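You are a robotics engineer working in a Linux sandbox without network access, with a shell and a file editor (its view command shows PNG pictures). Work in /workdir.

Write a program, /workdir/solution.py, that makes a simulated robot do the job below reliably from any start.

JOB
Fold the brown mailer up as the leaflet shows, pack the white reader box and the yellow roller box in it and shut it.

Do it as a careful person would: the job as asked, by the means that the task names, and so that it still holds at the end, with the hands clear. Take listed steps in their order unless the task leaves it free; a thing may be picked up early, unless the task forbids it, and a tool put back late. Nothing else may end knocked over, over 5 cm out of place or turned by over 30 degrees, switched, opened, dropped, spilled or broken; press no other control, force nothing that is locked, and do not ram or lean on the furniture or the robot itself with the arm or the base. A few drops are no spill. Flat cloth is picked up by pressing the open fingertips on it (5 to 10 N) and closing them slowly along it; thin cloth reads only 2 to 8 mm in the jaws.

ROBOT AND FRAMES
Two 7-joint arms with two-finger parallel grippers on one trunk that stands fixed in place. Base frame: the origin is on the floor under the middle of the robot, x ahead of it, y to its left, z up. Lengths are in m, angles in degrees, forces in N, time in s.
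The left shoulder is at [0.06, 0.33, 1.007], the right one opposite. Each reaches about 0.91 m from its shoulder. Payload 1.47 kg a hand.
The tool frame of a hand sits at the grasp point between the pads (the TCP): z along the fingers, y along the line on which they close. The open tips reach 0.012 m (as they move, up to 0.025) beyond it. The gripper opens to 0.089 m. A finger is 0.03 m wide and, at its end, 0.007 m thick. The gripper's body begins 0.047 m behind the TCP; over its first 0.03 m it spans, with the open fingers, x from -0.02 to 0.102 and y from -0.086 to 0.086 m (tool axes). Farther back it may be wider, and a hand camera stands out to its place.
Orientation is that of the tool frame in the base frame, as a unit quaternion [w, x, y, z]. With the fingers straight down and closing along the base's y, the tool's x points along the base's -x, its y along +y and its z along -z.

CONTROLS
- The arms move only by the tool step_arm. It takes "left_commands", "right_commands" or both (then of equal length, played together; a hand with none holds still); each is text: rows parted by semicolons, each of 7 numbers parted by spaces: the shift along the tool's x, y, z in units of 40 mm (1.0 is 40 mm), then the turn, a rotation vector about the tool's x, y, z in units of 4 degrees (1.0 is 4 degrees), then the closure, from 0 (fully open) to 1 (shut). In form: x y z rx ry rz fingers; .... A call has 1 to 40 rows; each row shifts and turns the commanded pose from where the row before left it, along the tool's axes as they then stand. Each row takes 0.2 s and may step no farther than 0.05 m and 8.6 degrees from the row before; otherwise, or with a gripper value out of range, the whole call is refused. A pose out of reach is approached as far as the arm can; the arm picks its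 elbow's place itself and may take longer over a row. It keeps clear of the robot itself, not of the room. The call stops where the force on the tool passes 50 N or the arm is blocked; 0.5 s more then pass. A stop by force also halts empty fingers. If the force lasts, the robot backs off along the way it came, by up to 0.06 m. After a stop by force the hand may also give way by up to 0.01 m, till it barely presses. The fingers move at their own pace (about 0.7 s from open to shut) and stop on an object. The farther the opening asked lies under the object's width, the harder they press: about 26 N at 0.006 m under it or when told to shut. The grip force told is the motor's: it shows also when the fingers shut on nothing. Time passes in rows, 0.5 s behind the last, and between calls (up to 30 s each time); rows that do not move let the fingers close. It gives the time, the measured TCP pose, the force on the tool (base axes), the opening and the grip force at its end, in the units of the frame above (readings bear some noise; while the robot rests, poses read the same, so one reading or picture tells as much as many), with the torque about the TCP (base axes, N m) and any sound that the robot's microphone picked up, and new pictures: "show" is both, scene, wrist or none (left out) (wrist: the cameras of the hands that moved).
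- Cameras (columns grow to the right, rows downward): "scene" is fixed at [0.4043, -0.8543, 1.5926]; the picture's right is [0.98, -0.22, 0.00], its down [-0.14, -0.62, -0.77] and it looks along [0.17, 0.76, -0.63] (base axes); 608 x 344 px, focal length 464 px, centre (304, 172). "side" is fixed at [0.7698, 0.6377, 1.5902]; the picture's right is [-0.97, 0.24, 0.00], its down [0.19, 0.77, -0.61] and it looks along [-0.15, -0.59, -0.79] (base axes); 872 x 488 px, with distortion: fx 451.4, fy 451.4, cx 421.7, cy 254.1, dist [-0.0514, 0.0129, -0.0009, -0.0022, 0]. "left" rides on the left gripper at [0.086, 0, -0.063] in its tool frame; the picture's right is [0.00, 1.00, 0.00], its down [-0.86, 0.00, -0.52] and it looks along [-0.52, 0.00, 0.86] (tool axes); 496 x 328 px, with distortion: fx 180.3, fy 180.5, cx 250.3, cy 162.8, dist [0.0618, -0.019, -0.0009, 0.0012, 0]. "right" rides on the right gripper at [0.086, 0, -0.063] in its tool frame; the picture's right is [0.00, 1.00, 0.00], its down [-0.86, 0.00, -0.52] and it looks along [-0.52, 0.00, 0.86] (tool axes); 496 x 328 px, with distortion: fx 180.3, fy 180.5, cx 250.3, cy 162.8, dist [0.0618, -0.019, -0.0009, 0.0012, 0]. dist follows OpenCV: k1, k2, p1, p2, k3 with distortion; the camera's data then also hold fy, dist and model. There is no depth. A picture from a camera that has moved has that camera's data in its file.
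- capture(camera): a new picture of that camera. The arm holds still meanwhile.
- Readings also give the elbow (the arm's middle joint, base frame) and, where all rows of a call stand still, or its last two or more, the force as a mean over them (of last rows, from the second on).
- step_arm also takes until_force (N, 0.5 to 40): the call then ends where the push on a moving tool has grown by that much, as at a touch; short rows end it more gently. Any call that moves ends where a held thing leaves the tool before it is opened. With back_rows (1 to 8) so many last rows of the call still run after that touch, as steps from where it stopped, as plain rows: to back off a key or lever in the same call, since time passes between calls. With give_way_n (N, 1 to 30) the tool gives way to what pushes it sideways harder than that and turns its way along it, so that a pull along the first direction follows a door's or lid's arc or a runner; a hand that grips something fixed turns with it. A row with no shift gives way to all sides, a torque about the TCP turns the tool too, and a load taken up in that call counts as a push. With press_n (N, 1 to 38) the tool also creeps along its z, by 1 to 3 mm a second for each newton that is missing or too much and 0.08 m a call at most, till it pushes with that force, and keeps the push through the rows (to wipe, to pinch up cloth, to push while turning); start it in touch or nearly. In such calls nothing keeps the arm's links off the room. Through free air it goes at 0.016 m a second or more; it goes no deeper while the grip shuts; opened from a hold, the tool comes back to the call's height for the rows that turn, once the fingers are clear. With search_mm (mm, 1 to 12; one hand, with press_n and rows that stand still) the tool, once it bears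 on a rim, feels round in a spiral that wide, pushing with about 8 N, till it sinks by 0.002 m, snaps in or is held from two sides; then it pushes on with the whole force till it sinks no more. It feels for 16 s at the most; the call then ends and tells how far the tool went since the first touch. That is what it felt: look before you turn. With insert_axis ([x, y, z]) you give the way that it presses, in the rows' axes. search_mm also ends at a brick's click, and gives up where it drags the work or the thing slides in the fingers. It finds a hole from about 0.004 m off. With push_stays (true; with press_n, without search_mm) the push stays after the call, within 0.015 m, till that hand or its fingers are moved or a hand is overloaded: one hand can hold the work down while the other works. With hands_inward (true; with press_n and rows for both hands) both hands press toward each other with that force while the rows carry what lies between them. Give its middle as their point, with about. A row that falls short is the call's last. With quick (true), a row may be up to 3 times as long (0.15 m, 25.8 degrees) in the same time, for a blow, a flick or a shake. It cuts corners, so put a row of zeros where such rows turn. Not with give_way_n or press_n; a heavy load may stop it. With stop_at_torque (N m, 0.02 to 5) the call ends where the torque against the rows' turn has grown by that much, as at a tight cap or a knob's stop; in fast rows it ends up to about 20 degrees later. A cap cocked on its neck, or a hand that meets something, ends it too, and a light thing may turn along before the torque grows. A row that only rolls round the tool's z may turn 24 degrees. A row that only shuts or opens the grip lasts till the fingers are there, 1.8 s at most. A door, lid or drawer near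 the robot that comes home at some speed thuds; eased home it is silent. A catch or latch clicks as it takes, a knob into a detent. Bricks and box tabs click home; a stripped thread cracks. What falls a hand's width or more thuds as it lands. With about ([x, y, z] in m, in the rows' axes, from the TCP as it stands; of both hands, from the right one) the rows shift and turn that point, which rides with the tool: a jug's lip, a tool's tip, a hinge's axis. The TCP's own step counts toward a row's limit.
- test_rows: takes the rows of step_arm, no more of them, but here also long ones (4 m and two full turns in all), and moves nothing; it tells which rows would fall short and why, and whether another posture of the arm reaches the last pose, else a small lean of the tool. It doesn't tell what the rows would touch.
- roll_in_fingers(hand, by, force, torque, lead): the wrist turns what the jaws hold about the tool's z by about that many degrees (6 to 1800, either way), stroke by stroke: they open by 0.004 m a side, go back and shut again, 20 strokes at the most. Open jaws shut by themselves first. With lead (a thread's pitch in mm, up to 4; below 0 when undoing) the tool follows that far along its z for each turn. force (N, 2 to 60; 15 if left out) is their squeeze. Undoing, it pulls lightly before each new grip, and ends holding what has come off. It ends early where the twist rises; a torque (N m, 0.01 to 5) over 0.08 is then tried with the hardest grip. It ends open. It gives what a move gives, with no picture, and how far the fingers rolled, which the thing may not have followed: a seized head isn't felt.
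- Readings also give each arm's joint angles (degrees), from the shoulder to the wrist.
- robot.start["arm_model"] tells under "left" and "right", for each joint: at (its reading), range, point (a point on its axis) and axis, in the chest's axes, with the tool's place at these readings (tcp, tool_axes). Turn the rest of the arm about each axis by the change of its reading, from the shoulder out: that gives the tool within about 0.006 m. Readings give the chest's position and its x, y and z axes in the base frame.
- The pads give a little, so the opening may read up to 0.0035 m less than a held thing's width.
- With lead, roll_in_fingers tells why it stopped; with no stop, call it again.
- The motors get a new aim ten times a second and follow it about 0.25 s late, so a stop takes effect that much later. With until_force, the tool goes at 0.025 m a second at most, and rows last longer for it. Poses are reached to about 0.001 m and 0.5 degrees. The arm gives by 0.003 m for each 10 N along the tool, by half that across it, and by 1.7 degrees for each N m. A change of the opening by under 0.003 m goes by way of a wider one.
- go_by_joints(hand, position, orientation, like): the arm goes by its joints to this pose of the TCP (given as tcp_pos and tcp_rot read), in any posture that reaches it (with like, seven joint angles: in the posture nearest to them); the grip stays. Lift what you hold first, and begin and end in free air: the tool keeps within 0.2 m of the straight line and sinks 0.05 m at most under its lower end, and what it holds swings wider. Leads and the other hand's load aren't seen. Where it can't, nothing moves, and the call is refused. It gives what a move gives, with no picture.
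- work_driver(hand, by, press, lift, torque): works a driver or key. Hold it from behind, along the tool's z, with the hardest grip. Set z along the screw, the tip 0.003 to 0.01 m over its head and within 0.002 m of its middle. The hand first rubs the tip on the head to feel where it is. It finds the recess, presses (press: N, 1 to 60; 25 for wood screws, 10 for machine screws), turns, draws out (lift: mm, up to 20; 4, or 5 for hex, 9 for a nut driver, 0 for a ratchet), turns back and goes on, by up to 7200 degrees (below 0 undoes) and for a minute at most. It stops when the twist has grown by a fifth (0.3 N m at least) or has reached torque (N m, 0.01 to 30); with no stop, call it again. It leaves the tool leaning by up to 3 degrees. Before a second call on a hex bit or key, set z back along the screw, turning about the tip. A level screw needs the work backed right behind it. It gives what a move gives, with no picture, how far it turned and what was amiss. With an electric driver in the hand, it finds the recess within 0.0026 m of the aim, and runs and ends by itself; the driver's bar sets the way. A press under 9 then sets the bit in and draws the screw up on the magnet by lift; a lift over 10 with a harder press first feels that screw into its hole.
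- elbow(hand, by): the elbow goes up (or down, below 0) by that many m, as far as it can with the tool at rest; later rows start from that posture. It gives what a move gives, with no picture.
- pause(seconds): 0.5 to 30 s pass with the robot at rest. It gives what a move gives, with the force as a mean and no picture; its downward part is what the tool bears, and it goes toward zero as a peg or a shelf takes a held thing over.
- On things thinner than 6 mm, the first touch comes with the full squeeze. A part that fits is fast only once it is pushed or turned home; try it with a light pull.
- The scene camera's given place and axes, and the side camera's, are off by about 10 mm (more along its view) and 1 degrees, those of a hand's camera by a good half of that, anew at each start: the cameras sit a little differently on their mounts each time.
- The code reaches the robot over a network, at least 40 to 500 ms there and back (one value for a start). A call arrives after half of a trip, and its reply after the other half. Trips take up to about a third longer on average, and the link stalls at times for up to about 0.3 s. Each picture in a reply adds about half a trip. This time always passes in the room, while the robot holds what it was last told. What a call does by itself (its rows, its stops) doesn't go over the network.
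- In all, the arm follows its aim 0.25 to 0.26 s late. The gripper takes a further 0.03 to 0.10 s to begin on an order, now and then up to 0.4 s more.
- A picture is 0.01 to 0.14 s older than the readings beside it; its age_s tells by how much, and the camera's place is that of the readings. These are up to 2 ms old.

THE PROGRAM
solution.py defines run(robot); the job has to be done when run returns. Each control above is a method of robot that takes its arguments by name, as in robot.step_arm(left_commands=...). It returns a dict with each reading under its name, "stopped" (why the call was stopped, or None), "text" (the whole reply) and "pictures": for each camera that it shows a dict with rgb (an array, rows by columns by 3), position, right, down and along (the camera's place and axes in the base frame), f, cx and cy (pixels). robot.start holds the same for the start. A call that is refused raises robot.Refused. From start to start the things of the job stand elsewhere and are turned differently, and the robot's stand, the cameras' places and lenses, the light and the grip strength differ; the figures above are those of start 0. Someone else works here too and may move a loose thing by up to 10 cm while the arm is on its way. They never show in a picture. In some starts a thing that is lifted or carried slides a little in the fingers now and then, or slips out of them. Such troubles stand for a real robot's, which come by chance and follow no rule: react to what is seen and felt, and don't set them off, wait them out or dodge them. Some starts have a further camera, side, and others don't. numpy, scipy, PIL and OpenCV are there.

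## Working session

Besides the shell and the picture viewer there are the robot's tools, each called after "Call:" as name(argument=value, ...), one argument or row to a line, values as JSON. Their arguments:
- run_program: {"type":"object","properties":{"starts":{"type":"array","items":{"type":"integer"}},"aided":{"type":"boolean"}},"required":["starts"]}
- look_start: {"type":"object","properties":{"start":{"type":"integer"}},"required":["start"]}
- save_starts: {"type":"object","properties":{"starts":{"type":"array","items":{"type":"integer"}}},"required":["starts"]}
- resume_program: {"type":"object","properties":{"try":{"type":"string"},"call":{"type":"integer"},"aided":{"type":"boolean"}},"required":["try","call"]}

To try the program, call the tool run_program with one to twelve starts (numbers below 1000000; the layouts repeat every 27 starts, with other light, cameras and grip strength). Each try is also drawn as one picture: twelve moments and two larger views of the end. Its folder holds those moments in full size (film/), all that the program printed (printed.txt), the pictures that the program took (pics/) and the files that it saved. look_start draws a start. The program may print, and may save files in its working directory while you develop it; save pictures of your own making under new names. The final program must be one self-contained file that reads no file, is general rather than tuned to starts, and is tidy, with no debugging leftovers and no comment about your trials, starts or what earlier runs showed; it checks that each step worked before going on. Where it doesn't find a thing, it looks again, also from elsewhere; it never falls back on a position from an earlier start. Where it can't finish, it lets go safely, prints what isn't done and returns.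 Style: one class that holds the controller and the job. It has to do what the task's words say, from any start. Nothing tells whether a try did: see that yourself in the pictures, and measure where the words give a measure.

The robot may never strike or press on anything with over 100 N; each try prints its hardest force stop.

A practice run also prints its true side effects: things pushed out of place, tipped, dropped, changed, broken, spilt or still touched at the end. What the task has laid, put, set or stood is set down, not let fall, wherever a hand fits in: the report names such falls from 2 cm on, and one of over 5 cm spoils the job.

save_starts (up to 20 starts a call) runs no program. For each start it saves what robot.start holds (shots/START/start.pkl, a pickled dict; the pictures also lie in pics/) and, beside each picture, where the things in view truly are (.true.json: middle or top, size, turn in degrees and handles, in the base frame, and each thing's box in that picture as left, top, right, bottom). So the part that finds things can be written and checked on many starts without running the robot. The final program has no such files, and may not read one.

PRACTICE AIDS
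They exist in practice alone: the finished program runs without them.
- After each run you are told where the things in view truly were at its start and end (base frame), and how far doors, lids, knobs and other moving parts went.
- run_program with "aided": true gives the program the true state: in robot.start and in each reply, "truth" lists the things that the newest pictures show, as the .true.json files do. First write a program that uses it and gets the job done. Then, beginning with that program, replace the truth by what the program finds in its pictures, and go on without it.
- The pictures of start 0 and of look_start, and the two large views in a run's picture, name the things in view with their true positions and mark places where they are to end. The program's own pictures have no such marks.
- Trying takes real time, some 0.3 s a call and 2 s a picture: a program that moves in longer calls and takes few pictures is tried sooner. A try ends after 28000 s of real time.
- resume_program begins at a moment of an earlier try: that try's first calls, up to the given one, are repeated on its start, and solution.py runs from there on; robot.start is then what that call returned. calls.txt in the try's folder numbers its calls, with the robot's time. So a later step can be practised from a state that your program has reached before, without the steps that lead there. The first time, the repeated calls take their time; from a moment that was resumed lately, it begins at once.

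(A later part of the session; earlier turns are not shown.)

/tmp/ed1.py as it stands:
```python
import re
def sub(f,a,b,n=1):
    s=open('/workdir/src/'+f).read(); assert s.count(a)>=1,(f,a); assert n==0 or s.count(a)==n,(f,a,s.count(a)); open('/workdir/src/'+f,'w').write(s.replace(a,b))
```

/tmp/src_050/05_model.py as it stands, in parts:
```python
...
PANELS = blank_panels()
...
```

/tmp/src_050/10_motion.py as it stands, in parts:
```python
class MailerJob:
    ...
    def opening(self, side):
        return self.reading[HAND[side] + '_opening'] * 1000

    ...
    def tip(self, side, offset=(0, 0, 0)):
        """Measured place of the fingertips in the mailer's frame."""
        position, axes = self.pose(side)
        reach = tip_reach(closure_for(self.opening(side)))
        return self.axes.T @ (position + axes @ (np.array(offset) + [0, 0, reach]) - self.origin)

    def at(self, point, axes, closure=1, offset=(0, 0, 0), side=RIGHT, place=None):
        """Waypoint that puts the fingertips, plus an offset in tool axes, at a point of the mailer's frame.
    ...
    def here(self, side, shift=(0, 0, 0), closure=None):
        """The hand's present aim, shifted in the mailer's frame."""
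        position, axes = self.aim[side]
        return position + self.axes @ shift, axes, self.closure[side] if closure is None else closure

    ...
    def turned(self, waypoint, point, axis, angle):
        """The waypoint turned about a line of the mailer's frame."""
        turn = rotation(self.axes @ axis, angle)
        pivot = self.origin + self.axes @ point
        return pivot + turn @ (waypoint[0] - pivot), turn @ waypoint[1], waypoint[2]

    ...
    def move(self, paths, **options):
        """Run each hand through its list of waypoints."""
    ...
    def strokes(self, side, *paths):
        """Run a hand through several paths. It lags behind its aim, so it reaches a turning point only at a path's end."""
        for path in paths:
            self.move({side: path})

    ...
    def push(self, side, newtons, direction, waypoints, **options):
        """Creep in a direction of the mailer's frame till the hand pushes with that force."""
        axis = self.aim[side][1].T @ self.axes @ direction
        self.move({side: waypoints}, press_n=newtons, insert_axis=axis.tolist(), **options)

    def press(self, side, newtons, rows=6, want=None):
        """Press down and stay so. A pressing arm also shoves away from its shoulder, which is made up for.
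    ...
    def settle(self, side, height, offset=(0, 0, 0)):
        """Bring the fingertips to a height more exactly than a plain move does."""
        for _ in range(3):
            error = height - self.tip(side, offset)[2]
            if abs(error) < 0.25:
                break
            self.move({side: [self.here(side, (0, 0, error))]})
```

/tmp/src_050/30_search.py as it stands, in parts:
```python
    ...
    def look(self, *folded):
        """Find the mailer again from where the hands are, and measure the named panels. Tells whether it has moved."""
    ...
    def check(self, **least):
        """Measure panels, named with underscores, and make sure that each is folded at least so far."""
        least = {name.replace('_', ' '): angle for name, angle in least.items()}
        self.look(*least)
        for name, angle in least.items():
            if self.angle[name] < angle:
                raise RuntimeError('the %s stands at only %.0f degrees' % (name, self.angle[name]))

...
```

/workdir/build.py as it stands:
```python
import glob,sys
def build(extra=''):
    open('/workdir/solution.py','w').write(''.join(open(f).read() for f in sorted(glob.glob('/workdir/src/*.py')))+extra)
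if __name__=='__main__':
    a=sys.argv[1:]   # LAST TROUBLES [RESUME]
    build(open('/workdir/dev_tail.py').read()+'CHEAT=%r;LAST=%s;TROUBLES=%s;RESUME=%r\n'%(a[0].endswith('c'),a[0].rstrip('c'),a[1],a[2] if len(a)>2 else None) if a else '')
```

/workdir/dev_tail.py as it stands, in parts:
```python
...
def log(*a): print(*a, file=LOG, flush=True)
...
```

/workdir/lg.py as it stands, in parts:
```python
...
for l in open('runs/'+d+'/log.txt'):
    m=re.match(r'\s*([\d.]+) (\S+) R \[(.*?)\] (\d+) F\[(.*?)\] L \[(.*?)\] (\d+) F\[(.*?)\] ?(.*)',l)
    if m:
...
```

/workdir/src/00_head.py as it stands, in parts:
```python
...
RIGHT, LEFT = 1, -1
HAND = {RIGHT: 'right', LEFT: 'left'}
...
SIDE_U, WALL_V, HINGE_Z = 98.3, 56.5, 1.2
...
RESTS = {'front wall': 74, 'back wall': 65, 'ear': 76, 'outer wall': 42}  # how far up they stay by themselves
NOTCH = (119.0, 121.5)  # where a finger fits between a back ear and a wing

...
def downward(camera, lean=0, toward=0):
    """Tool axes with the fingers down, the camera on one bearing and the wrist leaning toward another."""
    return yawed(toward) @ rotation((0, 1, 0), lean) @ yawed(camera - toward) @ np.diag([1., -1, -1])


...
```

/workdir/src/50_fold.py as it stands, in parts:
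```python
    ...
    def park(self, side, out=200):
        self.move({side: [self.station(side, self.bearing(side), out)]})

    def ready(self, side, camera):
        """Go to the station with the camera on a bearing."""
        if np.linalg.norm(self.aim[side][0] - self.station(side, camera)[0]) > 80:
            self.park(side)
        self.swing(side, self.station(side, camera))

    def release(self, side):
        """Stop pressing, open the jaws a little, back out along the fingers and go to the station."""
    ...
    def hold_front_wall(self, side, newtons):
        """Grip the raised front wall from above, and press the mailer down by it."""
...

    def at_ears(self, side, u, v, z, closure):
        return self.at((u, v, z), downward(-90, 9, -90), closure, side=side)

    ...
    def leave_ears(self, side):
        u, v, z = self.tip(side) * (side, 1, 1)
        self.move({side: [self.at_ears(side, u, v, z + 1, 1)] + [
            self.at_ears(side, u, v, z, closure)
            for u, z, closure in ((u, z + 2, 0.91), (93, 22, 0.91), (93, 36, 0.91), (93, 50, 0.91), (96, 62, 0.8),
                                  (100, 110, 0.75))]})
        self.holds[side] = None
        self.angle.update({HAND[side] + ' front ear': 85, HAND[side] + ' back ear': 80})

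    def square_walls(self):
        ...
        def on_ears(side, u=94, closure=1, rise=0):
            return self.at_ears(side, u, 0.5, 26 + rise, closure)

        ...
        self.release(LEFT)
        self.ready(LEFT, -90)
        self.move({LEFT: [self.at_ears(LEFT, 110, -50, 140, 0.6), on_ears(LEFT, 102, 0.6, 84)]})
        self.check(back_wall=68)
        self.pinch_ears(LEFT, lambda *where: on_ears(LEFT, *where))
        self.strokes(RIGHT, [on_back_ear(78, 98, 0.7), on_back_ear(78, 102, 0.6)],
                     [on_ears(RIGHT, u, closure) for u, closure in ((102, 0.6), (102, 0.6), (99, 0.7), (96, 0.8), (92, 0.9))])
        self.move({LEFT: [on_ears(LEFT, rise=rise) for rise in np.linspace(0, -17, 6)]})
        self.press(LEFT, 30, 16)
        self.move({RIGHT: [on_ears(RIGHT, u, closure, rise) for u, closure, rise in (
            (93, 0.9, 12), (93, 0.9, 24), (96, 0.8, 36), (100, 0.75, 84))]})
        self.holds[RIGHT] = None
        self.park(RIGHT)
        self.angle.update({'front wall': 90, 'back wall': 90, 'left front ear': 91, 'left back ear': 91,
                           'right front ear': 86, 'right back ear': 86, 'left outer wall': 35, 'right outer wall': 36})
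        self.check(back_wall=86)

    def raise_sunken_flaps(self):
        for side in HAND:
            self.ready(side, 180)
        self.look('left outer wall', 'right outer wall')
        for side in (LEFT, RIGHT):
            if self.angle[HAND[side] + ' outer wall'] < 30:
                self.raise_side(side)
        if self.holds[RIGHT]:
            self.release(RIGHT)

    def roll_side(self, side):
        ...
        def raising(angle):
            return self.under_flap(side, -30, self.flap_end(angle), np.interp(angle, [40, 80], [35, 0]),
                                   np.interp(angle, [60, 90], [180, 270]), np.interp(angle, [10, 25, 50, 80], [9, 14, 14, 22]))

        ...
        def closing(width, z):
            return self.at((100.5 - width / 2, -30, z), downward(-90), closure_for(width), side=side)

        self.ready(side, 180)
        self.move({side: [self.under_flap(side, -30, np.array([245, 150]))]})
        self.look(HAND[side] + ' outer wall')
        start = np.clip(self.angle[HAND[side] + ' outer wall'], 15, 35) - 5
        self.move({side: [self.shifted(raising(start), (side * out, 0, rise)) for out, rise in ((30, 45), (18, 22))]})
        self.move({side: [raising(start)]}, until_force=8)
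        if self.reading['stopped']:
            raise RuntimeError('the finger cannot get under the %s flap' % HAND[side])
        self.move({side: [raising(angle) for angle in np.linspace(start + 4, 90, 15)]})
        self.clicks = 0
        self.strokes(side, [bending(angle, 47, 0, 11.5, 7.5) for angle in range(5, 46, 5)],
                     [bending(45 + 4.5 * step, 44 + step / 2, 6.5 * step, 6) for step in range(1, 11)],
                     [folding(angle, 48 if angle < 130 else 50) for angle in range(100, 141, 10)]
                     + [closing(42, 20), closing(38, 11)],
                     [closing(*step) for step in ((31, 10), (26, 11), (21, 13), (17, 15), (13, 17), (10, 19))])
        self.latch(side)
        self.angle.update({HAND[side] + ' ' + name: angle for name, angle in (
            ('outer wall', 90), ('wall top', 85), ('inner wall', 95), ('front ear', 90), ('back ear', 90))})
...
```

Call:
resume_program(
  try="050_start20",
  call=151,
  aided=true,
)

```text
start 20: the program ran to its end; ended at 384 s after 74 calls; force stops 2, the hardest at 56 N; side effects: spares is still touched; spares left front ear is still touched; spares left back ear is still touched; spares left side is still touched; spares right inner is still touched; picture: runs/052_start20/film.png
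truly, at the start (base frame, m): brown mailer middle [0.485, -0.08, 0.742], turned -26.0 degrees; white reader box middle [0.587, -0.321, 0.749], turned 26.0 degrees; brown mailer inside top [0.487, -0.077, 0.743], turned -26.0 degrees; yellow roller box middle [0.63, 0.359, 0.749], turned -174.0 degrees; brown mailer left lid wing middle [0.463, 0.123, 0.742], turned to -0.0 degrees (shut 90.0, open 0.0); spare printer module middle [0.521, 0.285, 0.756], turned -96.0 degrees; brown mailer left back ear middle [0.415, 0.05, 0.742], turned to -0.0 degrees (shut 90.0, open 0.0); red keypad box middle [0.302, 0.241, 0.749], turned -97.0 degrees; brown mailer lid middle [0.561, 0.074, 0.742], turned to -0.0 degrees (shut 90.0, open 0.0); brown mailer tuck flap middle [0.597, 0.148, 0.741], turned to 0.0 degrees (shut 90.0, open 0.0); brown mailer back wall middle [0.524, -0.002, 0.742], turned to 0.0 degrees (shut 90.0, open 0.0); brown mailer left wall top middle [0.339, -0.008, 0.742], turned to -0.0 degrees (shut 90.0, open 0.0); brown mailer left inner wall middle [0.309, 0.007, 0.742], turned to -0.0 degrees (shut 90.0, open 0.0); brown mailer left outer wall middle [0.369, -0.023, 0.742], turned to 0.0 degrees (shut 90.0, open 0.0); brown mailer right lid wing middle [0.66, 0.027, 0.742], turned to -0.0 degrees (shut 90.0, open 0.0); brown mailer left front ear middle [0.34, -0.104, 0.742], turned to -0.0 degrees (shut 90.0, open 0.0)
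truly, at the end (base frame, m): brown mailer middle [0.411, 0.029, 0.746], turned -89.0 degrees; white reader box middle [0.587, -0.321, 0.749], turned 26.0 degrees; brown mailer inside top [0.415, 0.029, 0.748], turned -89.0 degrees; yellow roller box middle [0.63, 0.359, 0.749], turned -174.0 degrees; brown mailer left front ear middle [0.378, 0.124, 0.77], turned to 91.3 degrees (shut 90.0, open 0.0); brown mailer left back ear middle [0.439, 0.125, 0.77], turned to 91.2 degrees (shut 90.0, open 0.0); brown mailer left outer wall middle [0.408, 0.156, 0.752], turned to 22.4 degrees (shut 90.0, open 0.0); brown mailer right inner wall middle [0.414, -0.102, 0.842], turned to 7.8 degrees (shut 90.0, open 0.0); brown mailer left wall top middle [0.407, 0.188, 0.763], turned to 0.9 degrees (shut 90.0, open 0.0); brown mailer right wall top middle [0.414, -0.095, 0.81], turned to 6.1 degrees (shut 90.0, open 0.0); brown mailer right lid wing middle [0.465, -0.073, 0.868], turned to 1.8 degrees (shut 90.0, open 0.0); brown mailer left inner wall middle [0.406, 0.219, 0.775], turned to 1.0 degrees (shut 90.0, open 0.0); brown mailer left lid wing middle [0.46, 0.145, 0.857], turned to 0.7 degrees (shut 90.0, open 0.0); brown mailer front wall middle [0.355, 0.029, 0.776], turned to 92.2 degrees (shut 90.0, open 0.0); brown mailer right outer wall middle [0.413, -0.082, 0.779], turned to 62.8 degrees (shut 90.0, open 0.0); brown mailer back wall middle [0.466, 0.032, 0.777], turned to 92.2 degrees (shut 90.0, open 0.0)
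truly, parts that move: brown mailer left lid wing turns from 90 (shut) to 0 (open) degrees: -0 at the start, -0 to 0.8 on the way, 0.7 at the end; brown mailer left back ear turns from 90 (shut) to 0 (open) degrees: -0 at the start, -0 to 91.2 on the way, 91.2 at the end; brown mailer lid turns from 90 (shut) to 0 (open) degrees: -0 at the start, -0.3 to 0.3 on the way, -0.3 at the end; brown mailer tuck flap turns from 90 (shut) to 0 (open) degrees: 0 at the start, 0 to 0 on the way, 0 at the end; brown mailer back wall turns from 90 (shut) to 0 (open) degrees: 0 at the start, 0 to 92.4 on the way, 92.2 at the end; brown mailer left wall top turns from 90 (shut) to 0 (open) degrees: -0 at the start, -0 to 1.3 on the way, 0.9 at the end; brown mailer left inner wall turns from 90 (shut) to 0 (open) degrees: -0 at the start, -0 to 1.3 on the way, 1 at the end; brown mailer left outer wall turns from 90 (shut) to 0 (open) degrees: 0 at the start, 0 to 41.1 on the way, 22.4 at the end
Trying to roll in the right wall: the arm was stopped: stopped in row 21 (right hand): the force on the tool passed its limit at 53 N (the readings are from after the stop); the commanded pose is now the measured one
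Trying to roll in the right wall: the arm was stopped: stopped in row 21 (right hand): the force on the tool passed its limit at 56 N (the readings are from after the stop); the commanded pose is now the measured one
quit at 383.6
```

```bash
cd /workdir; python lg.py 052_start20 283 385 | cut -c1-150
```

```text
 LOOK square_walls:1133 q0.83 err [-0.2 0.8] 0.1 at 413 20 -86.9 tilt 0 *bw76/74 rfe79/77 lfe78/74 lbe119/75 
290 pinch_ear:1094 L(-94 0 25)o3 G24,25 lfe89 lbe89 low36
291 square_wa:1135 R(103 24 27)o36 G0,25 rbe75 row40
293 square_wa:1135 R(93 1 27)o8 rfe91 row38 rbe91
295 square_wa:1137 L(-91 1 14)o3 F0,-4,14 lfe91 rfe93 lbe91 rbe93
298 square_wa:1138 L(-91 2 6)o3 F0,-1,30 low25
301 square_wa:1139 R(101 0 110)o22 rfe86 fw90
302 square_wa:1142 R(197 -41 210)o22 bw92
 LOOK square_walls:1145 q0.94 err [-0.8 1.3] 0.3 at 415 18 -86.7 tilt 0 *bw93/92 liw-1/1 
== STAGE 9 roll in the right wall 302.3 
304 roll_side:1177 L(-94 -0 6)o3 F0,-1,30
 LOOK roll_side:1179 q0.94 err [-2. 1.4] -0.0 at 415 19 -87.0 tilt 0 *row40/ 
308 roll_side:1181 R(234 -30 68)o0 L(-92 -1 6)o3 F0,-2,30
314 roll_side:1185 R(148 -25 112)o0 F4,1,-0 L(-98 -2 6)o4 F-9,-4,9 low23 riw6 rwt6 rlw2 row64
 !! stopped in row 21 (right hand): the force on the tool passed its limit at 53 N (the readings are from after the stop); the commanded pose is now t
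== TROUBLE RuntimeError('the arm was stopped: stopped in row 21 (right hand): the force on the tool passed its limit at 53 N (the readings are from af
 LOOK raise_sunken_flaps:1150 q0.98 err [-0. 0.2] -0.2 at 414 21 -87.2 tilt 0 *row41/40 riw0/2 *low31/30 
 LOOK hold_front_wall:888 q0.94 err [-0.6 0.4] -0.3 at 414 22 -87.3 tilt 0 
336 hold_fron:890 L(-49 -61 19)o3 G23,26 fw74 bw66
338 hold_fron:896 L(-50 -62 17)o3 F-5,-3,18
340 square_wa:1124 R(103 1 109)o36 L(-50 -62 17)o3 F-0,-2,14 G0,25
 LOOK square_walls:1125 q0.82 err [0.1 1.2] -0.4 at 414 23 -87.4 tilt 0 *bw67/65 
344 pinch_ear:1094 R(95 28 32)o3 F2,-1,2 L(-48 -62 17)o3 F-3,-4,16 G25,25 rbe90 bw64
346 square_wa:1128 R(94 22 27)o3 L(-48 -62 17)o3 F0,-1,11 bw75
 LOOK square_walls:1133 q0.87 err [0.1 1.1] -0.5 at 414 24 -87.5 tilt 0 *bw79/75 
360 pinch_ear:1094 L(-95 0 26)o2 G24,25 lfe90 lbe90
361 square_wa:1135 R(103 22 27)o36 G0,26 rbe75
363 square_wa:1135 R(92 -1 27)o10 rfe90 row38 rbe90
364 square_wa:1137 L(-93 2 14)o3 F-1,-3,13
368 square_wa:1138 L(-93 2 6)o3 F-2,1,31 low24
370 square_wa:1139 R(100 -1 111)o22 fw92
372 square_wa:1142 R(199 -40 210)o22 bw92
 LOOK square_walls:1145 q0.95 err [-0.3 0.5] 0.6 at 415 23 -87.4 tilt 0 fw90/92 *bw93/92 lwt-1/1 liw-1/1 
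 LOOK roll_side:1179 q0.96 err [-1.2 0.7] 0.4 at 415 24 -87.6 tilt 0 *row39/ 
384 roll_side:1185 R(148 -26 112)o0 F5,-1,-0 L(-99 -0 6)o4 F-7,-3,8 low22 riw8 rwt6 row63
 !! stopped in row 21 (right hand): the force on the tool passed its limit at 56 N (the readings are from after the stop); the commanded pose is now t
== TROUBLE RuntimeError('the arm was stopped: stopped in row 21 (right hand): the force on the tool passed its limit at 56 N (the readings are from af
```

```bash
cd /workdir; cat > /tmp/e1.py <<'E'
exec(open('/tmp/ed1.py').read())
sub('50_fold.py',"""        self.press(LEFT, 30, 16)
        self.move({RIGHT: [on_ears(RIGHT, u, closure, rise) for u, closure, rise in (
            (93, 0.9, 12), (93, 0.9, 24), (96, 0.8, 36), (100, 0.75, 84))]})
        self.holds[RIGHT] = None
        self.park(RIGHT)
        self.angle.update({'front wall': 90, 'back wall': 90, 'left front ear': 91, 'left back ear': 91,
                           'right front ear': 86, 'right back ear': 86, 'left outer wall': 35, 'right outer wall': 36})
        self.check(back_wall=86)
""","""        self.press(LEFT, 30, 16)
        self.ease_walls()
        self.leave_ears(RIGHT)
        self.park(RIGHT)
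        self.angle.update({'front wall': 89, 'back wall': 89, 'left front ear': 91, 'left back ear': 91,
                           'left outer wall': 25, 'right outer wall': 39})
        self.check(back_wall=85)

    def ease_walls(self):
        \"\"\"Let both walls back a little from their stop, where the lid's wings are in the way of the side flaps.\"\"\"
        self.move({RIGHT: [self.here(RIGHT, (1.5, 0, 0), 1)] * 2})
        self.push(LEFT, 24, (0, 0, -1), [self.here(LEFT, closure=0.9)] * 4, push_stays=True)
        self.settle(RIGHT, self.tip(RIGHT)[2] + 2.7)
        self.push(LEFT, 24, (0, 0, -1), [self.here(LEFT, closure=1)] * 4, push_stays=True)
        if not 1.2 < self.opening(LEFT) < 7 or self.tip(LEFT)[2] > 9:
            raise RuntimeError('the left hand has lost the ears')
""")
sub('50_fold.py',"""            for u, z, closure in ((u, z + 2, 0.91), (93, 22, 0.91), (93, 36, 0.91), (93, 50, 0.91), (96, 62, 0.8),
                                  (100, 110, 0.75))]})""","""            for u, z, closure in ((u, z + 1, 0.91), *((93, height, 0.91) for height in np.linspace(z + 2, 50, 4)),
                                  (96, 62, 0.8), (100, 110, 0.75))]})""")
sub('50_fold.py',"""[self.at_ears(side, u, v, z + 1, 1)] + [""","""[self.at_ears(side, u, v, z, 1)] + [""")
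sub('50_fold.py',"""(u, z + 1, 0.91)""","""(u, z, 0.91), (u, z + 1, 0.91)""")
sub('50_fold.py',"""        self.move({side: [raising(start)]}, until_force=8)
        if self.reading['stopped']:
            raise RuntimeError('the finger cannot get under the %s flap' % HAND[side])
        self.move({side: [raising(angle) for angle in np.linspace(start + 4, 90, 15)]})
""","""        self.move({side: [raising(angle) for angle in np.linspace(start, 90, 16)]}, until_force=14)
        if self.reading['stopped']:
            raise RuntimeError('the %s flap cannot be stood up' % HAND[side])
""")
E
python /tmp/e1.py; python build.py 10 1 /workdir/runs/050_start20/stage8.pkl && python -c "import solution"; sed -n '/def leave_ears/,/def square/p' src/50_fold.py
```

```text
    def leave_ears(self, side):
        u, v, z = self.tip(side) * (side, 1, 1)
        self.move({side: [self.at_ears(side, u, v, z, 1)] + [
            self.at_ears(side, u, v, z, closure)
            for u, z, closure in ((u, z, 0.91), (u, z + 1, 0.91), *((93, height, 0.91) for height in np.linspace(z + 2, 50, 4)),
                                  (96, 62, 0.8), (100, 110, 0.75))]})
        self.holds[side] = None
        self.angle.update({HAND[side] + ' front ear': 85, HAND[side] + ' back ear': 80})

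    def square_walls(self):
```

Call:
resume_program(
  try="050_start20",
  call=151,
  aided=true,
)

```text
start 20: the program ran to its end; ended at 427 s after 100 calls; force stops 0; side effects: spares is still touched; spares left front ear is still touched; spares left back ear is still touched; spares right inner is still touched; spares left side is still touched; picture: runs/053_start20/film.png
truly, at the start (base frame, m): brown mailer middle [0.485, -0.08, 0.742], turned -26.0 degrees; white reader box middle [0.587, -0.321, 0.749], turned 26.0 degrees; brown mailer inside top [0.487, -0.077, 0.743], turned -26.0 degrees; yellow roller box middle [0.63, 0.359, 0.749], turned -174.0 degrees; brown mailer left lid wing middle [0.463, 0.123, 0.742], turned to -0.0 degrees (shut 90.0, open 0.0); spare printer module middle [0.521, 0.285, 0.756], turned -96.0 degrees; brown mailer left back ear middle [0.415, 0.05, 0.742], turned to -0.0 degrees (shut 90.0, open 0.0); red keypad box middle [0.302, 0.241, 0.749], turned -97.0 degrees; brown mailer lid middle [0.561, 0.074, 0.742], turned to -0.0 degrees (shut 90.0, open 0.0); brown mailer tuck flap middle [0.597, 0.148, 0.741], turned to 0.0 degrees (shut 90.0, open 0.0); brown mailer back wall middle [0.524, -0.002, 0.742], turned to 0.0 degrees (shut 90.0, open 0.0); brown mailer left wall top middle [0.339, -0.008, 0.742], turned to -0.0 degrees (shut 90.0, open 0.0); brown mailer left inner wall middle [0.309, 0.007, 0.742], turned to -0.0 degrees (shut 90.0, open 0.0); brown mailer left outer wall middle [0.369, -0.023, 0.742], turned to 0.0 degrees (shut 90.0, open 0.0); brown mailer right lid wing middle [0.66, 0.027, 0.742], turned to -0.0 degrees (shut 90.0, open 0.0); brown mailer left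 front ear middle [0.34, -0.104, 0.742], turned to -0.0 degrees (shut 90.0, open 0.0)
truly, at the end (base frame, m): brown mailer middle [0.406, 0.024, 0.744], turned -89.0 degrees; white reader box middle [0.587, -0.321, 0.749], turned 26.0 degrees; brown mailer inside top [0.41, 0.024, 0.746], turned -89.0 degrees; yellow roller box middle [0.63, 0.359, 0.749], turned -174.0 degrees; brown mailer left front ear middle [0.373, 0.118, 0.77], turned to 90.6 degrees (shut 90.0, open 0.0); brown mailer left back ear middle [0.434, 0.119, 0.77], turned to 90.6 degrees (shut 90.0, open 0.0); brown mailer left outer wall middle [0.404, 0.151, 0.75], turned to 17.2 degrees (shut 90.0, open 0.0); brown mailer right inner wall middle [0.409, -0.109, 0.838], turned to 6.5 degrees (shut 90.0, open 0.0); brown mailer left wall top middle [0.403, 0.184, 0.759], turned to 1.1 degrees (shut 90.0, open 0.0); brown mailer right wall top middle [0.408, -0.102, 0.805], turned to 6.7 degrees (shut 90.0, open 0.0); brown mailer right lid wing middle [0.459, -0.082, 0.864], turned to 0.8 degrees (shut 90.0, open 0.0); brown mailer left inner wall middle [0.402, 0.216, 0.769], turned to 1.2 degrees (shut 90.0, open 0.0); brown mailer left lid wing middle [0.455, 0.137, 0.857], turned to 0.7 degrees (shut 90.0, open 0.0); brown mailer right outer wall middle [0.408, -0.088, 0.775], turned to 63.0 degrees (shut 90.0, open 0.0); brown mailer front wall middle [0.35, 0.023, 0.774], turned to 90.6 degrees (shut 90.0, open 0.0); brown mailer back wall middle [0.461, 0.025, 0.775], turned to 92.4 degrees (shut 90.0, open 0.0)
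truly, parts that move: brown mailer left lid wing turns from 90 (shut) to 0 (open) degrees: -0 at the start, -0 to 0.8 on the way, 0.7 at the end; brown mailer left back ear turns from 90 (shut) to 0 (open) degrees: -0 at the start, -0 to 91.4 on the way, 90.6 at the end; brown mailer lid turns from 90 (shut) to 0 (open) degrees: -0 at the start, -0.1 to 0.3 on the way, -0.1 at the end; brown mailer tuck flap turns from 90 (shut) to 0 (open) degrees: 0 at the start, 0 to 0 on the way, 0 at the end; brown mailer back wall turns from 90 (shut) to 0 (open) degrees: 0 at the start, 0 to 92.4 on the way, 92.4 at the end; brown mailer left wall top turns from 90 (shut) to 0 (open) degrees: -0 at the start, -0 to 8.4 on the way, 1.1 at the end; brown mailer left inner wall turns from 90 (shut) to 0 (open) degrees: -0 at the start, -0 to 7 on the way, 1.2 at the end; brown mailer left outer wall turns from 90 (shut) to 0 (open) degrees: 0 at the start, 0 to 90.8 on the way, 17.2 at the end
Trying to roll in the right wall: the right flap cannot be stood up
Trying to roll in the right wall: the right flap cannot be stood up
quit at 427.2
```

```bash
cd /workdir; python - <<'E'
import re
for l in open('runs/053_start20/log.txt'):
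    m=re.match(r'\s*([\d.]+) (\S+) R (\[.*?\]) (\d+) F(\[.*?\]) L (\[.*?\]) (\d+) F(\[.*?\])',l)
    if m and (292<float(m[1])<325 or 396<float(m[1])<415): print(re.sub(r'\s+',' ',' '.join(m.groups())),*re.findall(r'\b(?:rfe|rbe|row|fw|bw|low)-?\d+',l))
    elif 'LOOK square' in l: print(l[:130].rstrip())
E
```

```text
  LOOK square_walls:1125 q0.78 err [-0.5  1.5] 0.2 at 411 20 -86.8 tilt 0 *bw64/ lfe78/74 lbe119/75
  LOOK square_walls:1133 q0.84 err [-1.   0.7] -0.0 at 412 21 -87.0 tilt 0 *bw77/74 rfe79/77 lfe78/74 lbe119/75
292.7 square_walls:1135 [92.9 0.1 25.5] 8 [-0.5 -1.2 -0.5] [-94.5 0.5 25.2] 4 [ 0.1 -1.2 1.9] low36 rfe91 row39 rbe91 fw72
294.5 square_walls:1137 [92.4 -0. 26.2] 8 [ 0.1 -0.2 -0.2] [-91.3 1.6 15.1] 4 [-0.4 -4.9 14.4] low36 rfe94 rbe94 row39
298.2 square_walls:1138 [92.5 -0.1 26.5] 8 [1.1 0.5 0.7] [-91.5 2. 5.6] 4 [-1. -0.1 30.5] rfe94 low24 rbe94 row39
299.2 ease_walls:1148 [96.3 0.3 26.2] 3 [ 3.7 -0.5 0.1] [-91.5 2. 5.6] 4 [-1.5 -0.4 31.3] rfe92 low23 rbe92 row39
300.5 ease_walls:1149 [96.4 0.4 26.1] 3 [ 3.4 -0.3 0.6] [-91.8 1.9 4.7] 9 [-0.4 2.1 23.8] rfe92 low16 rbe92 row39
301.3 ease_walls:1150 [96.5 0.3 28.5] 3 [ 4. -0.1 -0.6] [-91.9 2. 4.7] 9 [ 0.4 1.2 24.3] rfe91 low16 rbe91 row39
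302.1 ease_walls:1150 [96.4 0.2 29. ] 3 [ 4. 0.9 -1. ] [-91.9 2. 4.7] 9 [-0.2 1.3 23.8] rfe91 low16 rbe91 row39
303.6 ease_walls:1151 [96.4 -0.1 29. ] 3 [ 2.4 -0.1 -1.2] [-91.6 1.6 5.5] 3 [ 1. 1.4 24.6] rfe91 low18 rbe91 row39
306.1 leave_ears:1102 [101.8 -0.7 110.1] 22 [-0.2 0.3 -0.5] [-91.6 1.7 5.4] 3 [ 0.9 1.9 22.6] low18 rfe85 fw90 rbe90
307.7 square_walls:1141 [199.3 -40.2 212.6] 22 [-1.3 -0. 0.2] [-91.6 1.6 5.4] 3 [ 0.5 1. 25.8] low18 fw90 bw92
  LOOK square_walls:1144 q0.93 err [-1.2  1.1] -0.1 at 413 19 -87.1 tilt 0 *bw93/92
309.9 roll_side:1185 [198.1 -40.5 210.3] 22 [-0.6 -0.1 0.4] [-93.5 0.2 5.4] 3 [ 0.7 1.1 24. ] low18 fw90 bw92
311.5 roll_side:1186 [249.2 -30.1 129.3] 0 [ 0.9 -0.5 0.1] [-93.6 0.2 5.4] 3 [ 0. 0.5 24. ] low18 fw90 bw92
313.1 roll_side:1189 [231.4 -29.9 66.6] 0 [-0.5 0.3 -0.2] [-92.9 0.1 5.4] 3 [ 1.2 1.8 21.7] low18 fw90 bw92
319.4 roll_side:1190 [154.9 -28.6 103.9] 0 [ 4.2 0.6 -0.4] [-93.3 -0.1 5.4] 3 [-0.2 0.7 24.2] low18 row64 fw90 rfe88
320.7 release:869 [161.6 -27.7 190.2] 0 [-0.9 0.2 -0.2] [-93.2 -0.1 5.3] 3 [ 0.4 1.3 23.9] low18 fw90 bw92
321.7 release:871 [198. -39.8 209.1] 0 [ 0.9 -0.1 -0.3] [-93.2 -0.1 5.3] 3 [ 1.4 1.2 22.2] low18 fw90 bw92
323.1 release:865 [197.7 -39.7 209.2] 0 [0.5 0.1 0. ] [-95.2 -2.8 5.6] 32 [2.2 1.7 6.3] low13 fw74 bw70 rfe77
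324.4 release:869 [197.7 -39.6 209.2] 0 [ 0.1 0.4 -0.4] [-99. -19.4 86.4] 31 [ 0.3 -0. 0.3] low26 fw71 bw68
  LOOK square_walls:1125 q0.84 err [-0.3  1. ] 0.0 at 407 23 -88.0 tilt 0 *bw64/
  LOOK square_walls:1133 q0.90 err [-0.4  0.4] -0.2 at 408 24 -88.2 tilt 0 *bw77/74
398.8 pinch_ears:1094 [95.8 21.6 26.1] 3 [-0.4 -1.1 0.2] [-94.1 0.3 26.5] 3 [-1.3 2.3 1.8] rbe90 row40 rfe77 bw74 low36
399.8 square_walls:1135 [103.1 23.3 27.5] 35 [ 0.2 0.3 -0.8] [-93.7 -0.2 26.5] 3 [-0.1 2.1 3.1] rbe75 low36 row40 rfe77
401.5 square_walls:1135 [93.4 0.3 26.2] 8 [ 0.6 0.3 -0.7] [-93.9 -0.5 26.4] 3 [-1.3 0. 3.6] low36 rfe90 row36 rbe90
403.2 square_walls:1137 [93.6 0.2 26.4] 8 [ 0.9 -0.3 0.6] [-92.8 0.8 14.9] 3 [-0.7 -3.4 14.2] low36 rfe91 rbe91 row36
407.0 square_walls:1138 [93.6 0.1 26.4] 8 [ 0.1 -0.2 -0.3] [-93. 1.1 5.9] 3 [-0.9 -0.9 31.1] rfe90 low24 rbe91 row36
407.9 ease_walls:1148 [95.6 0.2 26.1] 3 [ 3.1 -1.2 0.1] [-93. 1.1 5.8] 3 [-0.9 0.2 31.2] rfe91 low23 rbe91 row36
409.3 ease_walls:1149 [95.6 0.6 26.1] 3 [3.1 0.1 1.1] [-93.2 1.4 4.7] 9 [ 0.2 3.6 24.2] rfe91 rbe91 low16 row36
410.0 ease_walls:1150 [95.3 0.9 28.6] 3 [ 2.3 0.7 -1.7] [-93.1 1.3 4.7] 9 [ 0.5 3. 24.4] rfe91 rbe91 low16 row36
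411.6 ease_walls:1151 [95. 0.9 28.3] 3 [ 3.1 0.3 -1.4] [-93. 1.2 5.5] 3 [ 2.8 1.7 23.4] rfe91 rbe91 low17 row36
414.1 leave_ears:1102 [101.7 0.7 111.1] 22 [ 0.4 -0.1 0.3] [-93. 1.1 5.4] 3 [ 3. 2.3 23.6] low17 rfe86 fw90 rbe89
  LOOK square_walls:1144 q0.92 err [-0.7  1.1] -0.2 at 408 24 -88.2 tilt 0 *bw94/92
```

```bash
cd /workdir; cat > /tmp/e1.py <<'E'
exec(open('/tmp/ed1.py').read())
s=open('/workdir/src/50_fold.py').read()
a=s.index('    def at_ears('); b=s.index('    def raise_sunken_flaps(')
new='''    def on_ears(self, side, z, u=94, closure=1, v=0.5):
        return self.at((u, v, z), downward(-90, 9, -90), closure, side=side)

    def on_back_ear(self, angle, z=19, u=94, closure=1):
        """Waypoint astride of the right back ear alone, with the back wall at the angle."""
        upright = self.at((u, WALL_V - 38, z), downward(-90, 16, -90), closure)
        return self.turned(upright, (0, WALL_V, HINGE_Z), (-1, 0, 0), 90 - angle)

    def pinch(self, side, path):
        self.move({side: path + path[-1:]})
        if not 1.2 < self.opening(side) < 7:
            raise RuntimeError('the %s hand missed the ears' % HAND[side])
        self.holds[side] = 'ears'

    def leave_ears(self, side):
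        u, v, z = self.tip(side) * (side, 1, 1)
        self.move({side: [self.on_ears(side, z + 1, u, closure, v) for closure in (self.closure[side], 0.91)]
                   + [self.on_ears(side, height, 93, 0.91, v) for height in np.linspace(z + 2, 50, 4)]
                   + [self.on_ears(side, 62, 96, 0.8, v), self.on_ears(side, 110, 100, 0.75, v)]})
        self.holds[side] = None
        self.angle.update({HAND[side] + ' front ear': 86, HAND[side] + ' back ear': 84})

    def square_walls(self):
        """Pull the back wall up as far as the front wall stands, then pinch both left ears and pull both walls upright.

        The right hand meanwhile keeps its ears drawn in, or they would come down on the flap and flatten it."""
        if not self.holds[LEFT]:
            self.raise_sunken_flaps()
        self.ready(RIGHT, -90)
        self.hold_front_wall(LEFT, 0)
        self.move({RIGHT: [self.on_ears(RIGHT, 150, 125, 0.6, -30), self.on_ears(RIGHT, 110, 102, 0.6)]})
        self.look('back wall')
        start = self.angle['back wall']
        self.pinch(RIGHT, [self.on_back_ear(start, z, 102, 0.6) for z in (80, 50, 30, 19)]
                   + [self.on_back_ear(start, 19, *step) for step in (*DRAW_IN, (94, 1))])
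        self.move({RIGHT: [self.on_back_ear(angle) for angle in np.linspace(start, 77, 6)]})
        self.angle.update({'back wall': 76, 'right back ear': 90})
        self.release(LEFT)
        self.ready(LEFT, -90)
        self.move({LEFT: [self.on_ears(LEFT, 140, 110, 0.6, -50), self.on_ears(LEFT, 110, 102, 0.6)]})
        self.check(back_wall=68)
        self.pinch(LEFT, [self.on_ears(LEFT, z, 102, 0.6) for z in (86, 56, 37, 27)]
                   + [self.on_ears(LEFT, 27, *step) for step in DRAW_IN]
                   + [self.on_ears(LEFT, 19, 94, closure) for closure in (0.9, 0.9, 1)])
        self.strokes(RIGHT, [self.on_back_ear(77, 19, 98, 0.7), self.on_back_ear(77, 19, 102, 0.6)],
                     [self.on_ears(RIGHT, 26, 102, 0.6)] * 2 + [self.on_ears(RIGHT, 26, *step) for step in DRAW_IN])
        self.pull_ears_down()
        self.leave_ears(RIGHT)
        self.park(RIGHT)
        self.check(back_wall=85)

    def pull_ears_down(self):
        """Pull on the left ears till the fingers stand on the base, and take a higher hold if that was too little.

        The walls must not pass upright, where the lid's wings would be in the way of the side flaps."""
        self.angle.update({'front wall': 87, 'back wall': 87, 'left outer wall': 25, 'right outer wall': 39}
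                          | {name: 91 for name in PANELS if name.endswith('ear')})
        for _ in range(3):
            self.move({LEFT: [self.on_ears(LEFT, z, 93) for z in np.linspace(self.tip(LEFT)[2], 3, 5)]})
            self.press(LEFT, 26, 10)
            self.look('back wall')
            shortfall = 89.5 - self.angle['back wall']
            if shortfall < 1.5:
                return
            self.pinch(RIGHT, [self.on_ears(RIGHT, 26)])
            self.pinch(LEFT, [self.on_ears(LEFT, 5.4 + rise, 93, closure) for rise, closure in (
                (0, 1), (0, 0.9), (shortfall, 0.9), (shortfall, 0.9), (shortfall, 0.9), (shortfall, 1))])
            self.move({RIGHT: [self.on_ears(RIGHT, 26, 94, 0.9)]})
            self.angle['back wall'] = 89

'''
open('/workdir/src/50_fold.py','w').write(s[:a]+new+s[b:])
sub('00_head.py',"""NOTCH = (119.0""","""DRAW_IN = (100, 0.7), (97, 0.8), (94, 0.9)  # u and closure of jaws that gather ears which flare out
NOTCH = (119.0""")
E
python /tmp/e1.py; grep -n "at_ears\|ease_walls" src/*.py; python build.py 10 1 /workdir/runs/050_start20/stage8.pkl && python -c "import solution"
```

```text
(no output)
```

Call:
resume_program(
  try="050_start20",
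  call=151,
  aided=true,
)

```text
start 20: the program ran to its end; ended at 375 s after 67 calls; force stops 1, the hardest at 56 N; side effects: spares front is still touched; spares right back ear is still touched; spares right inner is still touched; picture: runs/054_start20/film.png
truly, at the start (base frame, m): brown mailer middle [0.485, -0.08, 0.742], turned -26.0 degrees; white reader box middle [0.587, -0.321, 0.749], turned 26.0 degrees; brown mailer inside top [0.487, -0.077, 0.743], turned -26.0 degrees; yellow roller box middle [0.63, 0.359, 0.749], turned -174.0 degrees; brown mailer left lid wing middle [0.463, 0.123, 0.742], turned to -0.0 degrees (shut 90.0, open 0.0); spare printer module middle [0.521, 0.285, 0.756], turned -96.0 degrees; brown mailer left back ear middle [0.415, 0.05, 0.742], turned to -0.0 degrees (shut 90.0, open 0.0); red keypad box middle [0.302, 0.241, 0.749], turned -97.0 degrees; brown mailer lid middle [0.561, 0.074, 0.742], turned to -0.0 degrees (shut 90.0, open 0.0); brown mailer tuck flap middle [0.597, 0.148, 0.741], turned to 0.0 degrees (shut 90.0, open 0.0); brown mailer back wall middle [0.524, -0.002, 0.742], turned to 0.0 degrees (shut 90.0, open 0.0); brown mailer left wall top middle [0.339, -0.008, 0.742], turned to -0.0 degrees (shut 90.0, open 0.0); brown mailer left inner wall middle [0.309, 0.007, 0.742], turned to -0.0 degrees (shut 90.0, open 0.0); brown mailer left outer wall middle [0.369, -0.023, 0.742], turned to 0.0 degrees (shut 90.0, open 0.0); brown mailer right lid wing middle [0.66, 0.027, 0.742], turned to -0.0 degrees (shut 90.0, open 0.0); brown mailer left front ear middle [0.34, -0.104, 0.742], turned to -0.0 degrees (shut 90.0, open 0.0)
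truly, at the end (base frame, m): brown mailer middle [0.413, 0.023, 0.742], turned -87.0 degrees; white reader box middle [0.587, -0.321, 0.749], turned 26.0 degrees; brown mailer inside top [0.417, 0.023, 0.743], turned -87.0 degrees; yellow roller box middle [0.63, 0.359, 0.749], turned -174.0 degrees; brown mailer right back ear middle [0.464, -0.077, 0.777], turned to 71.8 degrees (shut 90.0, open 0.0); brown mailer front wall middle [0.349, 0.019, 0.771], turned to 75.4 degrees (shut 90.0, open 0.0); brown mailer right inner wall middle [0.42, -0.098, 0.794], turned to -36.7 degrees (shut 90.0, open 0.0); brown mailer left front ear middle [0.367, 0.122, 0.776], turned to 73.7 degrees (shut 90.0, open 0.0); brown mailer right lid wing middle [0.52, -0.081, 0.849], turned to 0.0 degrees (shut 90.0, open 0.0); brown mailer right wall top middle [0.421, -0.123, 0.774], turned to 143.2 degrees (shut 90.0, open 0.0); brown mailer right outer wall middle [0.42, -0.101, 0.758], turned to 32.2 degrees (shut 90.0, open 0.0); brown mailer right front ear middle [0.379, -0.08, 0.776], turned to 76.7 degrees (shut 90.0, open 0.0); brown mailer left outer wall middle [0.406, 0.147, 0.758], turned to 30.9 degrees (shut 90.0, open 0.0); brown mailer back wall middle [0.481, 0.027, 0.77], turned to 68.6 degrees (shut 90.0, open 0.0); brown mailer left back ear middle [0.452, 0.126, 0.778], turned to 75.4 degrees (shut 90.0, open 0.0); brown mailer left wall top middle [0.405, 0.176, 0.776], turned to 1.0 degrees (shut 90.0, open 0.0)
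truly, parts that move: brown mailer left lid wing turns from 90 (shut) to 0 (open) degrees: -0 at the start, -0 to 0.8 on the way, 0.8 at the end; brown mailer left back ear turns from 90 (shut) to 0 (open) degrees: -0 at the start, -0 to 92.2 on the way, 75.4 at the end; brown mailer lid turns from 90 (shut) to 0 (open) degrees: -0 at the start, -0 to 0.4 on the way, 0.4 at the end; brown mailer tuck flap turns from 90 (shut) to 0 (open) degrees: 0 at the start, 0 to 0 on the way, 0 at the end; brown mailer back wall turns from 90 (shut) to 0 (open) degrees: 0 at the start, 0 to 90 on the way, 68.6 at the end; brown mailer left wall top turns from 90 (shut) to 0 (open) degrees: -0 at the start, -0 to 1.3 on the way, 1 at the end; brown mailer left inner wall turns from 90 (shut) to 0 (open) degrees: -0 at the start, -0 to 1.3 on the way, 1.1 at the end; brown mailer left outer wall turns from 90 (shut) to 0 (open) degrees: 0 at the start, 0 to 41.1 on the way, 30.9 at the end
Trying to roll in the right wall: the arm was stopped: stopped in row 4 (right hand): the force on the tool passed its limit at 56 N (the readings are from after the stop); the commanded pose is now the measured one
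Trying to roll in the right wall: the right hand missed the ears
quit at 375.2
```

```bash
cd /workdir; cat > full.py <<'E'
"""full.py RUN t0 t1 names : all lines with chosen angles"""
import re,sys
d,t0,t1=sys.argv[1],float(sys.argv[2]),float(sys.argv[3]); names=sys.argv[4].replace(',','|'); t=0
for l in open('runs/'+d+'/log.txt'):
    m=re.match(r'\s*([\d.]+) (\S+) R \[(.*?)\] (\d+) F\[(.*?)\] L \[(.*?)\] (\d+) F\[(.*?)\]',l)
    f=lambda s:','.join('%.0f'%float(x) for x in s.split())
    if m:
        t=float(m[1])
        if t0<t<t1: print('%.0f'%t,m[2][:8]+m[2][-5:],'R',f(m[3]),'o'+m[4],'F'+f(m[5]),'L',f(m[6]),'o'+m[7],'F'+f(m[8]),*re.findall(r'\b(?:%s)-?\d+'%names,l))
    elif t0<t<t1: print(re.sub(r'\s+',' ',l)[:140])
E
python full.py 054_start20 284 335 rfe,rbe,row,fw,bw,low,rwt,riw
```

```text
288 pinch:10:1099 R 96,23,28 o3 F1,0,0 L -94,1,19 o3 F0,-0,1 rbe90 row41 rwt1 rfe77 riw1 bw72 low37
289 square_w:1134 R 103,24,28 o36 F-0,0,0 L -94,1,19 o3 F1,0,2 rbe75 low37 row41 rwt1 rfe77 riw1 bw72
290 square_w:1134 R 95,1,27 o8 F-1,-0,0 L -95,0,19 o3 F1,0,2 low37 rfe88 row39 rbe88 rwt1 riw1 fw71
292 pull_ear:1148 R 95,1,27 o8 F0,-1,-1 L -92,1,7 o3 F-2,-4,11 low31 rfe89 row39 rbe89 rwt1 riw1 fw76
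295 pull_ear:1149 R 95,1,27 o8 F1,1,1 L -91,1,5 o3 F-1,-0,25 low31 rfe89 rbe89 row39 rwt1 riw1 fw78
 LOOK pull_ears_down:1150 q0.82 err [-0.6 1.2] -0.2 at 417 19 -87.2 tilt 0 fw87/78 *bw87/ rfe91/89 rbe92/89 
297 pinch:10:1099 R 95,-1,26 o3 F1,-4,0 L -93,-2,5 o3 F1,2,25 low30 rfe90 rbe90 row39 rwt1 riw1 fw78
299 pinch:10:1099 R 94,1,27 o3 F-2,-2,-0 L -97,-5,7 o3 F3,1,3 low24 rfe89 row39 rbe89 rwt1 riw1 fw78
300 pull_ear:1157 R 94,2,27 o8 F0,-1,0 L -97,-5,7 o3 F1,1,3 low24 rbe85 rfe85 row39 rwt1 riw1 fw78
302 pull_ear:1148 R 95,2,27 o8 F0,0,-1 L -97,-5,7 o3 F-1,-4,14 low25 rfe85 rbe85 row39 rwt1 riw1 fw79
304 pull_ear:1149 R 95,2,27 o8 F0,-1,1 L -96,-5,5 o3 F-0,-0,27 low23 rfe85 rbe85 row39 rwt1 riw1 fw80
 LOOK pull_ears_down:1150 q0.87 err [0.9 1. ] 0.5 at 417 20 -86.5 tilt 0 fw87/80 *bw100/ rfe91/85 rbe90/85 
308 leave_ea:1106 R 101,2,109 o23 F-1,-0,1 L -95,-4,5 o3 F-1,-1,27 low22 rfe77 rbe85 row39 rwt1 riw1 fw80
309 square_w:1138 R 197,-41,210 o23 F-0,1,0 L -95,-4,5 o3 F-1,0,25 low22 fw80 bw90 riw1
 LOOK square_walls:1139 q0.92 err [-0.1 0.7] 0.2 at 417 21 -86.8 tilt 0 fw87/80 *bw91/90 
== STAGE 9 roll in the right wall 309.4 
312 roll_sid:1190 R 198,-41,209 o23 F0,-1,0 L -94,-4,5 o3 F-1,-1,27 low22 fw80 bw90 riw1
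313 roll_sid:1191 R 249,-30,130 o0 F0,0,0 L -94,-4,5 o3 F-1,-1,27 low22 fw80 bw90 riw1 rwt1
 LOOK roll_side:1192 q0.95 err [-0.8 0.8] 0.1 at 417 22 -86.9 tilt 0 *row40/ 
316 roll_sid:1194 R 231,-30,70 o0 F0,-0,0 L -93,-4,5 o3 F0,-1,26 low22 fw80 bw90 riw1 rwt1
323 roll_sid:1195 R 110,-30,108 o0 F0,-0,-0 L -93,-4,5 o3 F0,-0,26 low22 riw4 rwt4 rfe89 row88 fw80
326 roll_sid:1199 R 79,-30,90 o0 F3,0,0 L -93,-4,5 o3 F-1,-1,26 low22 riw13 rwt34 rfe90 row90 rbe90 fw80
328 roll_sid:1199 R 88,-30,65 o65 F-0,1,2 L -93,-4,5 o3 F-1,-0,27 rwt68 low22 riw27 rfe89 row88 rbe89 fw80
330 roll_sid:1199 R 82,-29,14 o37 F2,1,4 L -93,-4,5 o3 F-1,0,26 rfe93 riw84 row90 low21 rwt67 rbe90 fw80
332 roll_sid:1199 R 95,-30,18 o10 F-1,2,-4 L -93,-4,5 o3 F-2,-0,27 rfe90 riw113 row90 low21 rwt65 rbe90 fw81
334 latch:12:1214 R 96,-30,18 o9 F1,-0,-5 L -93,-4,5 o3 F-2,-1,26 rfe90 riw116 row90 low21 rwt64 rbe90 fw81
```

```bash
cd /workdir; grep -h -o "fw[0-9]*" runs/0[2-5]*/log.txt | sort | uniq -c | sort -k2.3 -n | awk '{print $2}' | tail -8 | tr '\n' ' '; grep -h -o "\(lfe\|rfe\|rwt\|riw\|row\|low\|tf\|lid\|rlw\)1[4-9][0-9]" runs/0*/log.txt | sort | uniq | tr '\n' ' '; python lg.py 050_start20 55 112 | grep -o "^[0-9]* \|fw[0-9]*" | tr '\n' ' '
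```

```text
fw89 fw92 fw fw72 fw91 fw75 fw74 fw90 lfe144 lfe146 lfe147 lfe148 lfe149 lfe150 rfe146 rfe147 rfe148 rfe149 rlw155 rlw156 rlw157 rlw160 rwt143 tf149 tf150   fw 66  68    72  76  fw53 77  fw22   fw21 82  fw144 84  fw72 86    fw72 94    99  fw75 103  fw48 104  fw63 110  fw75 
```

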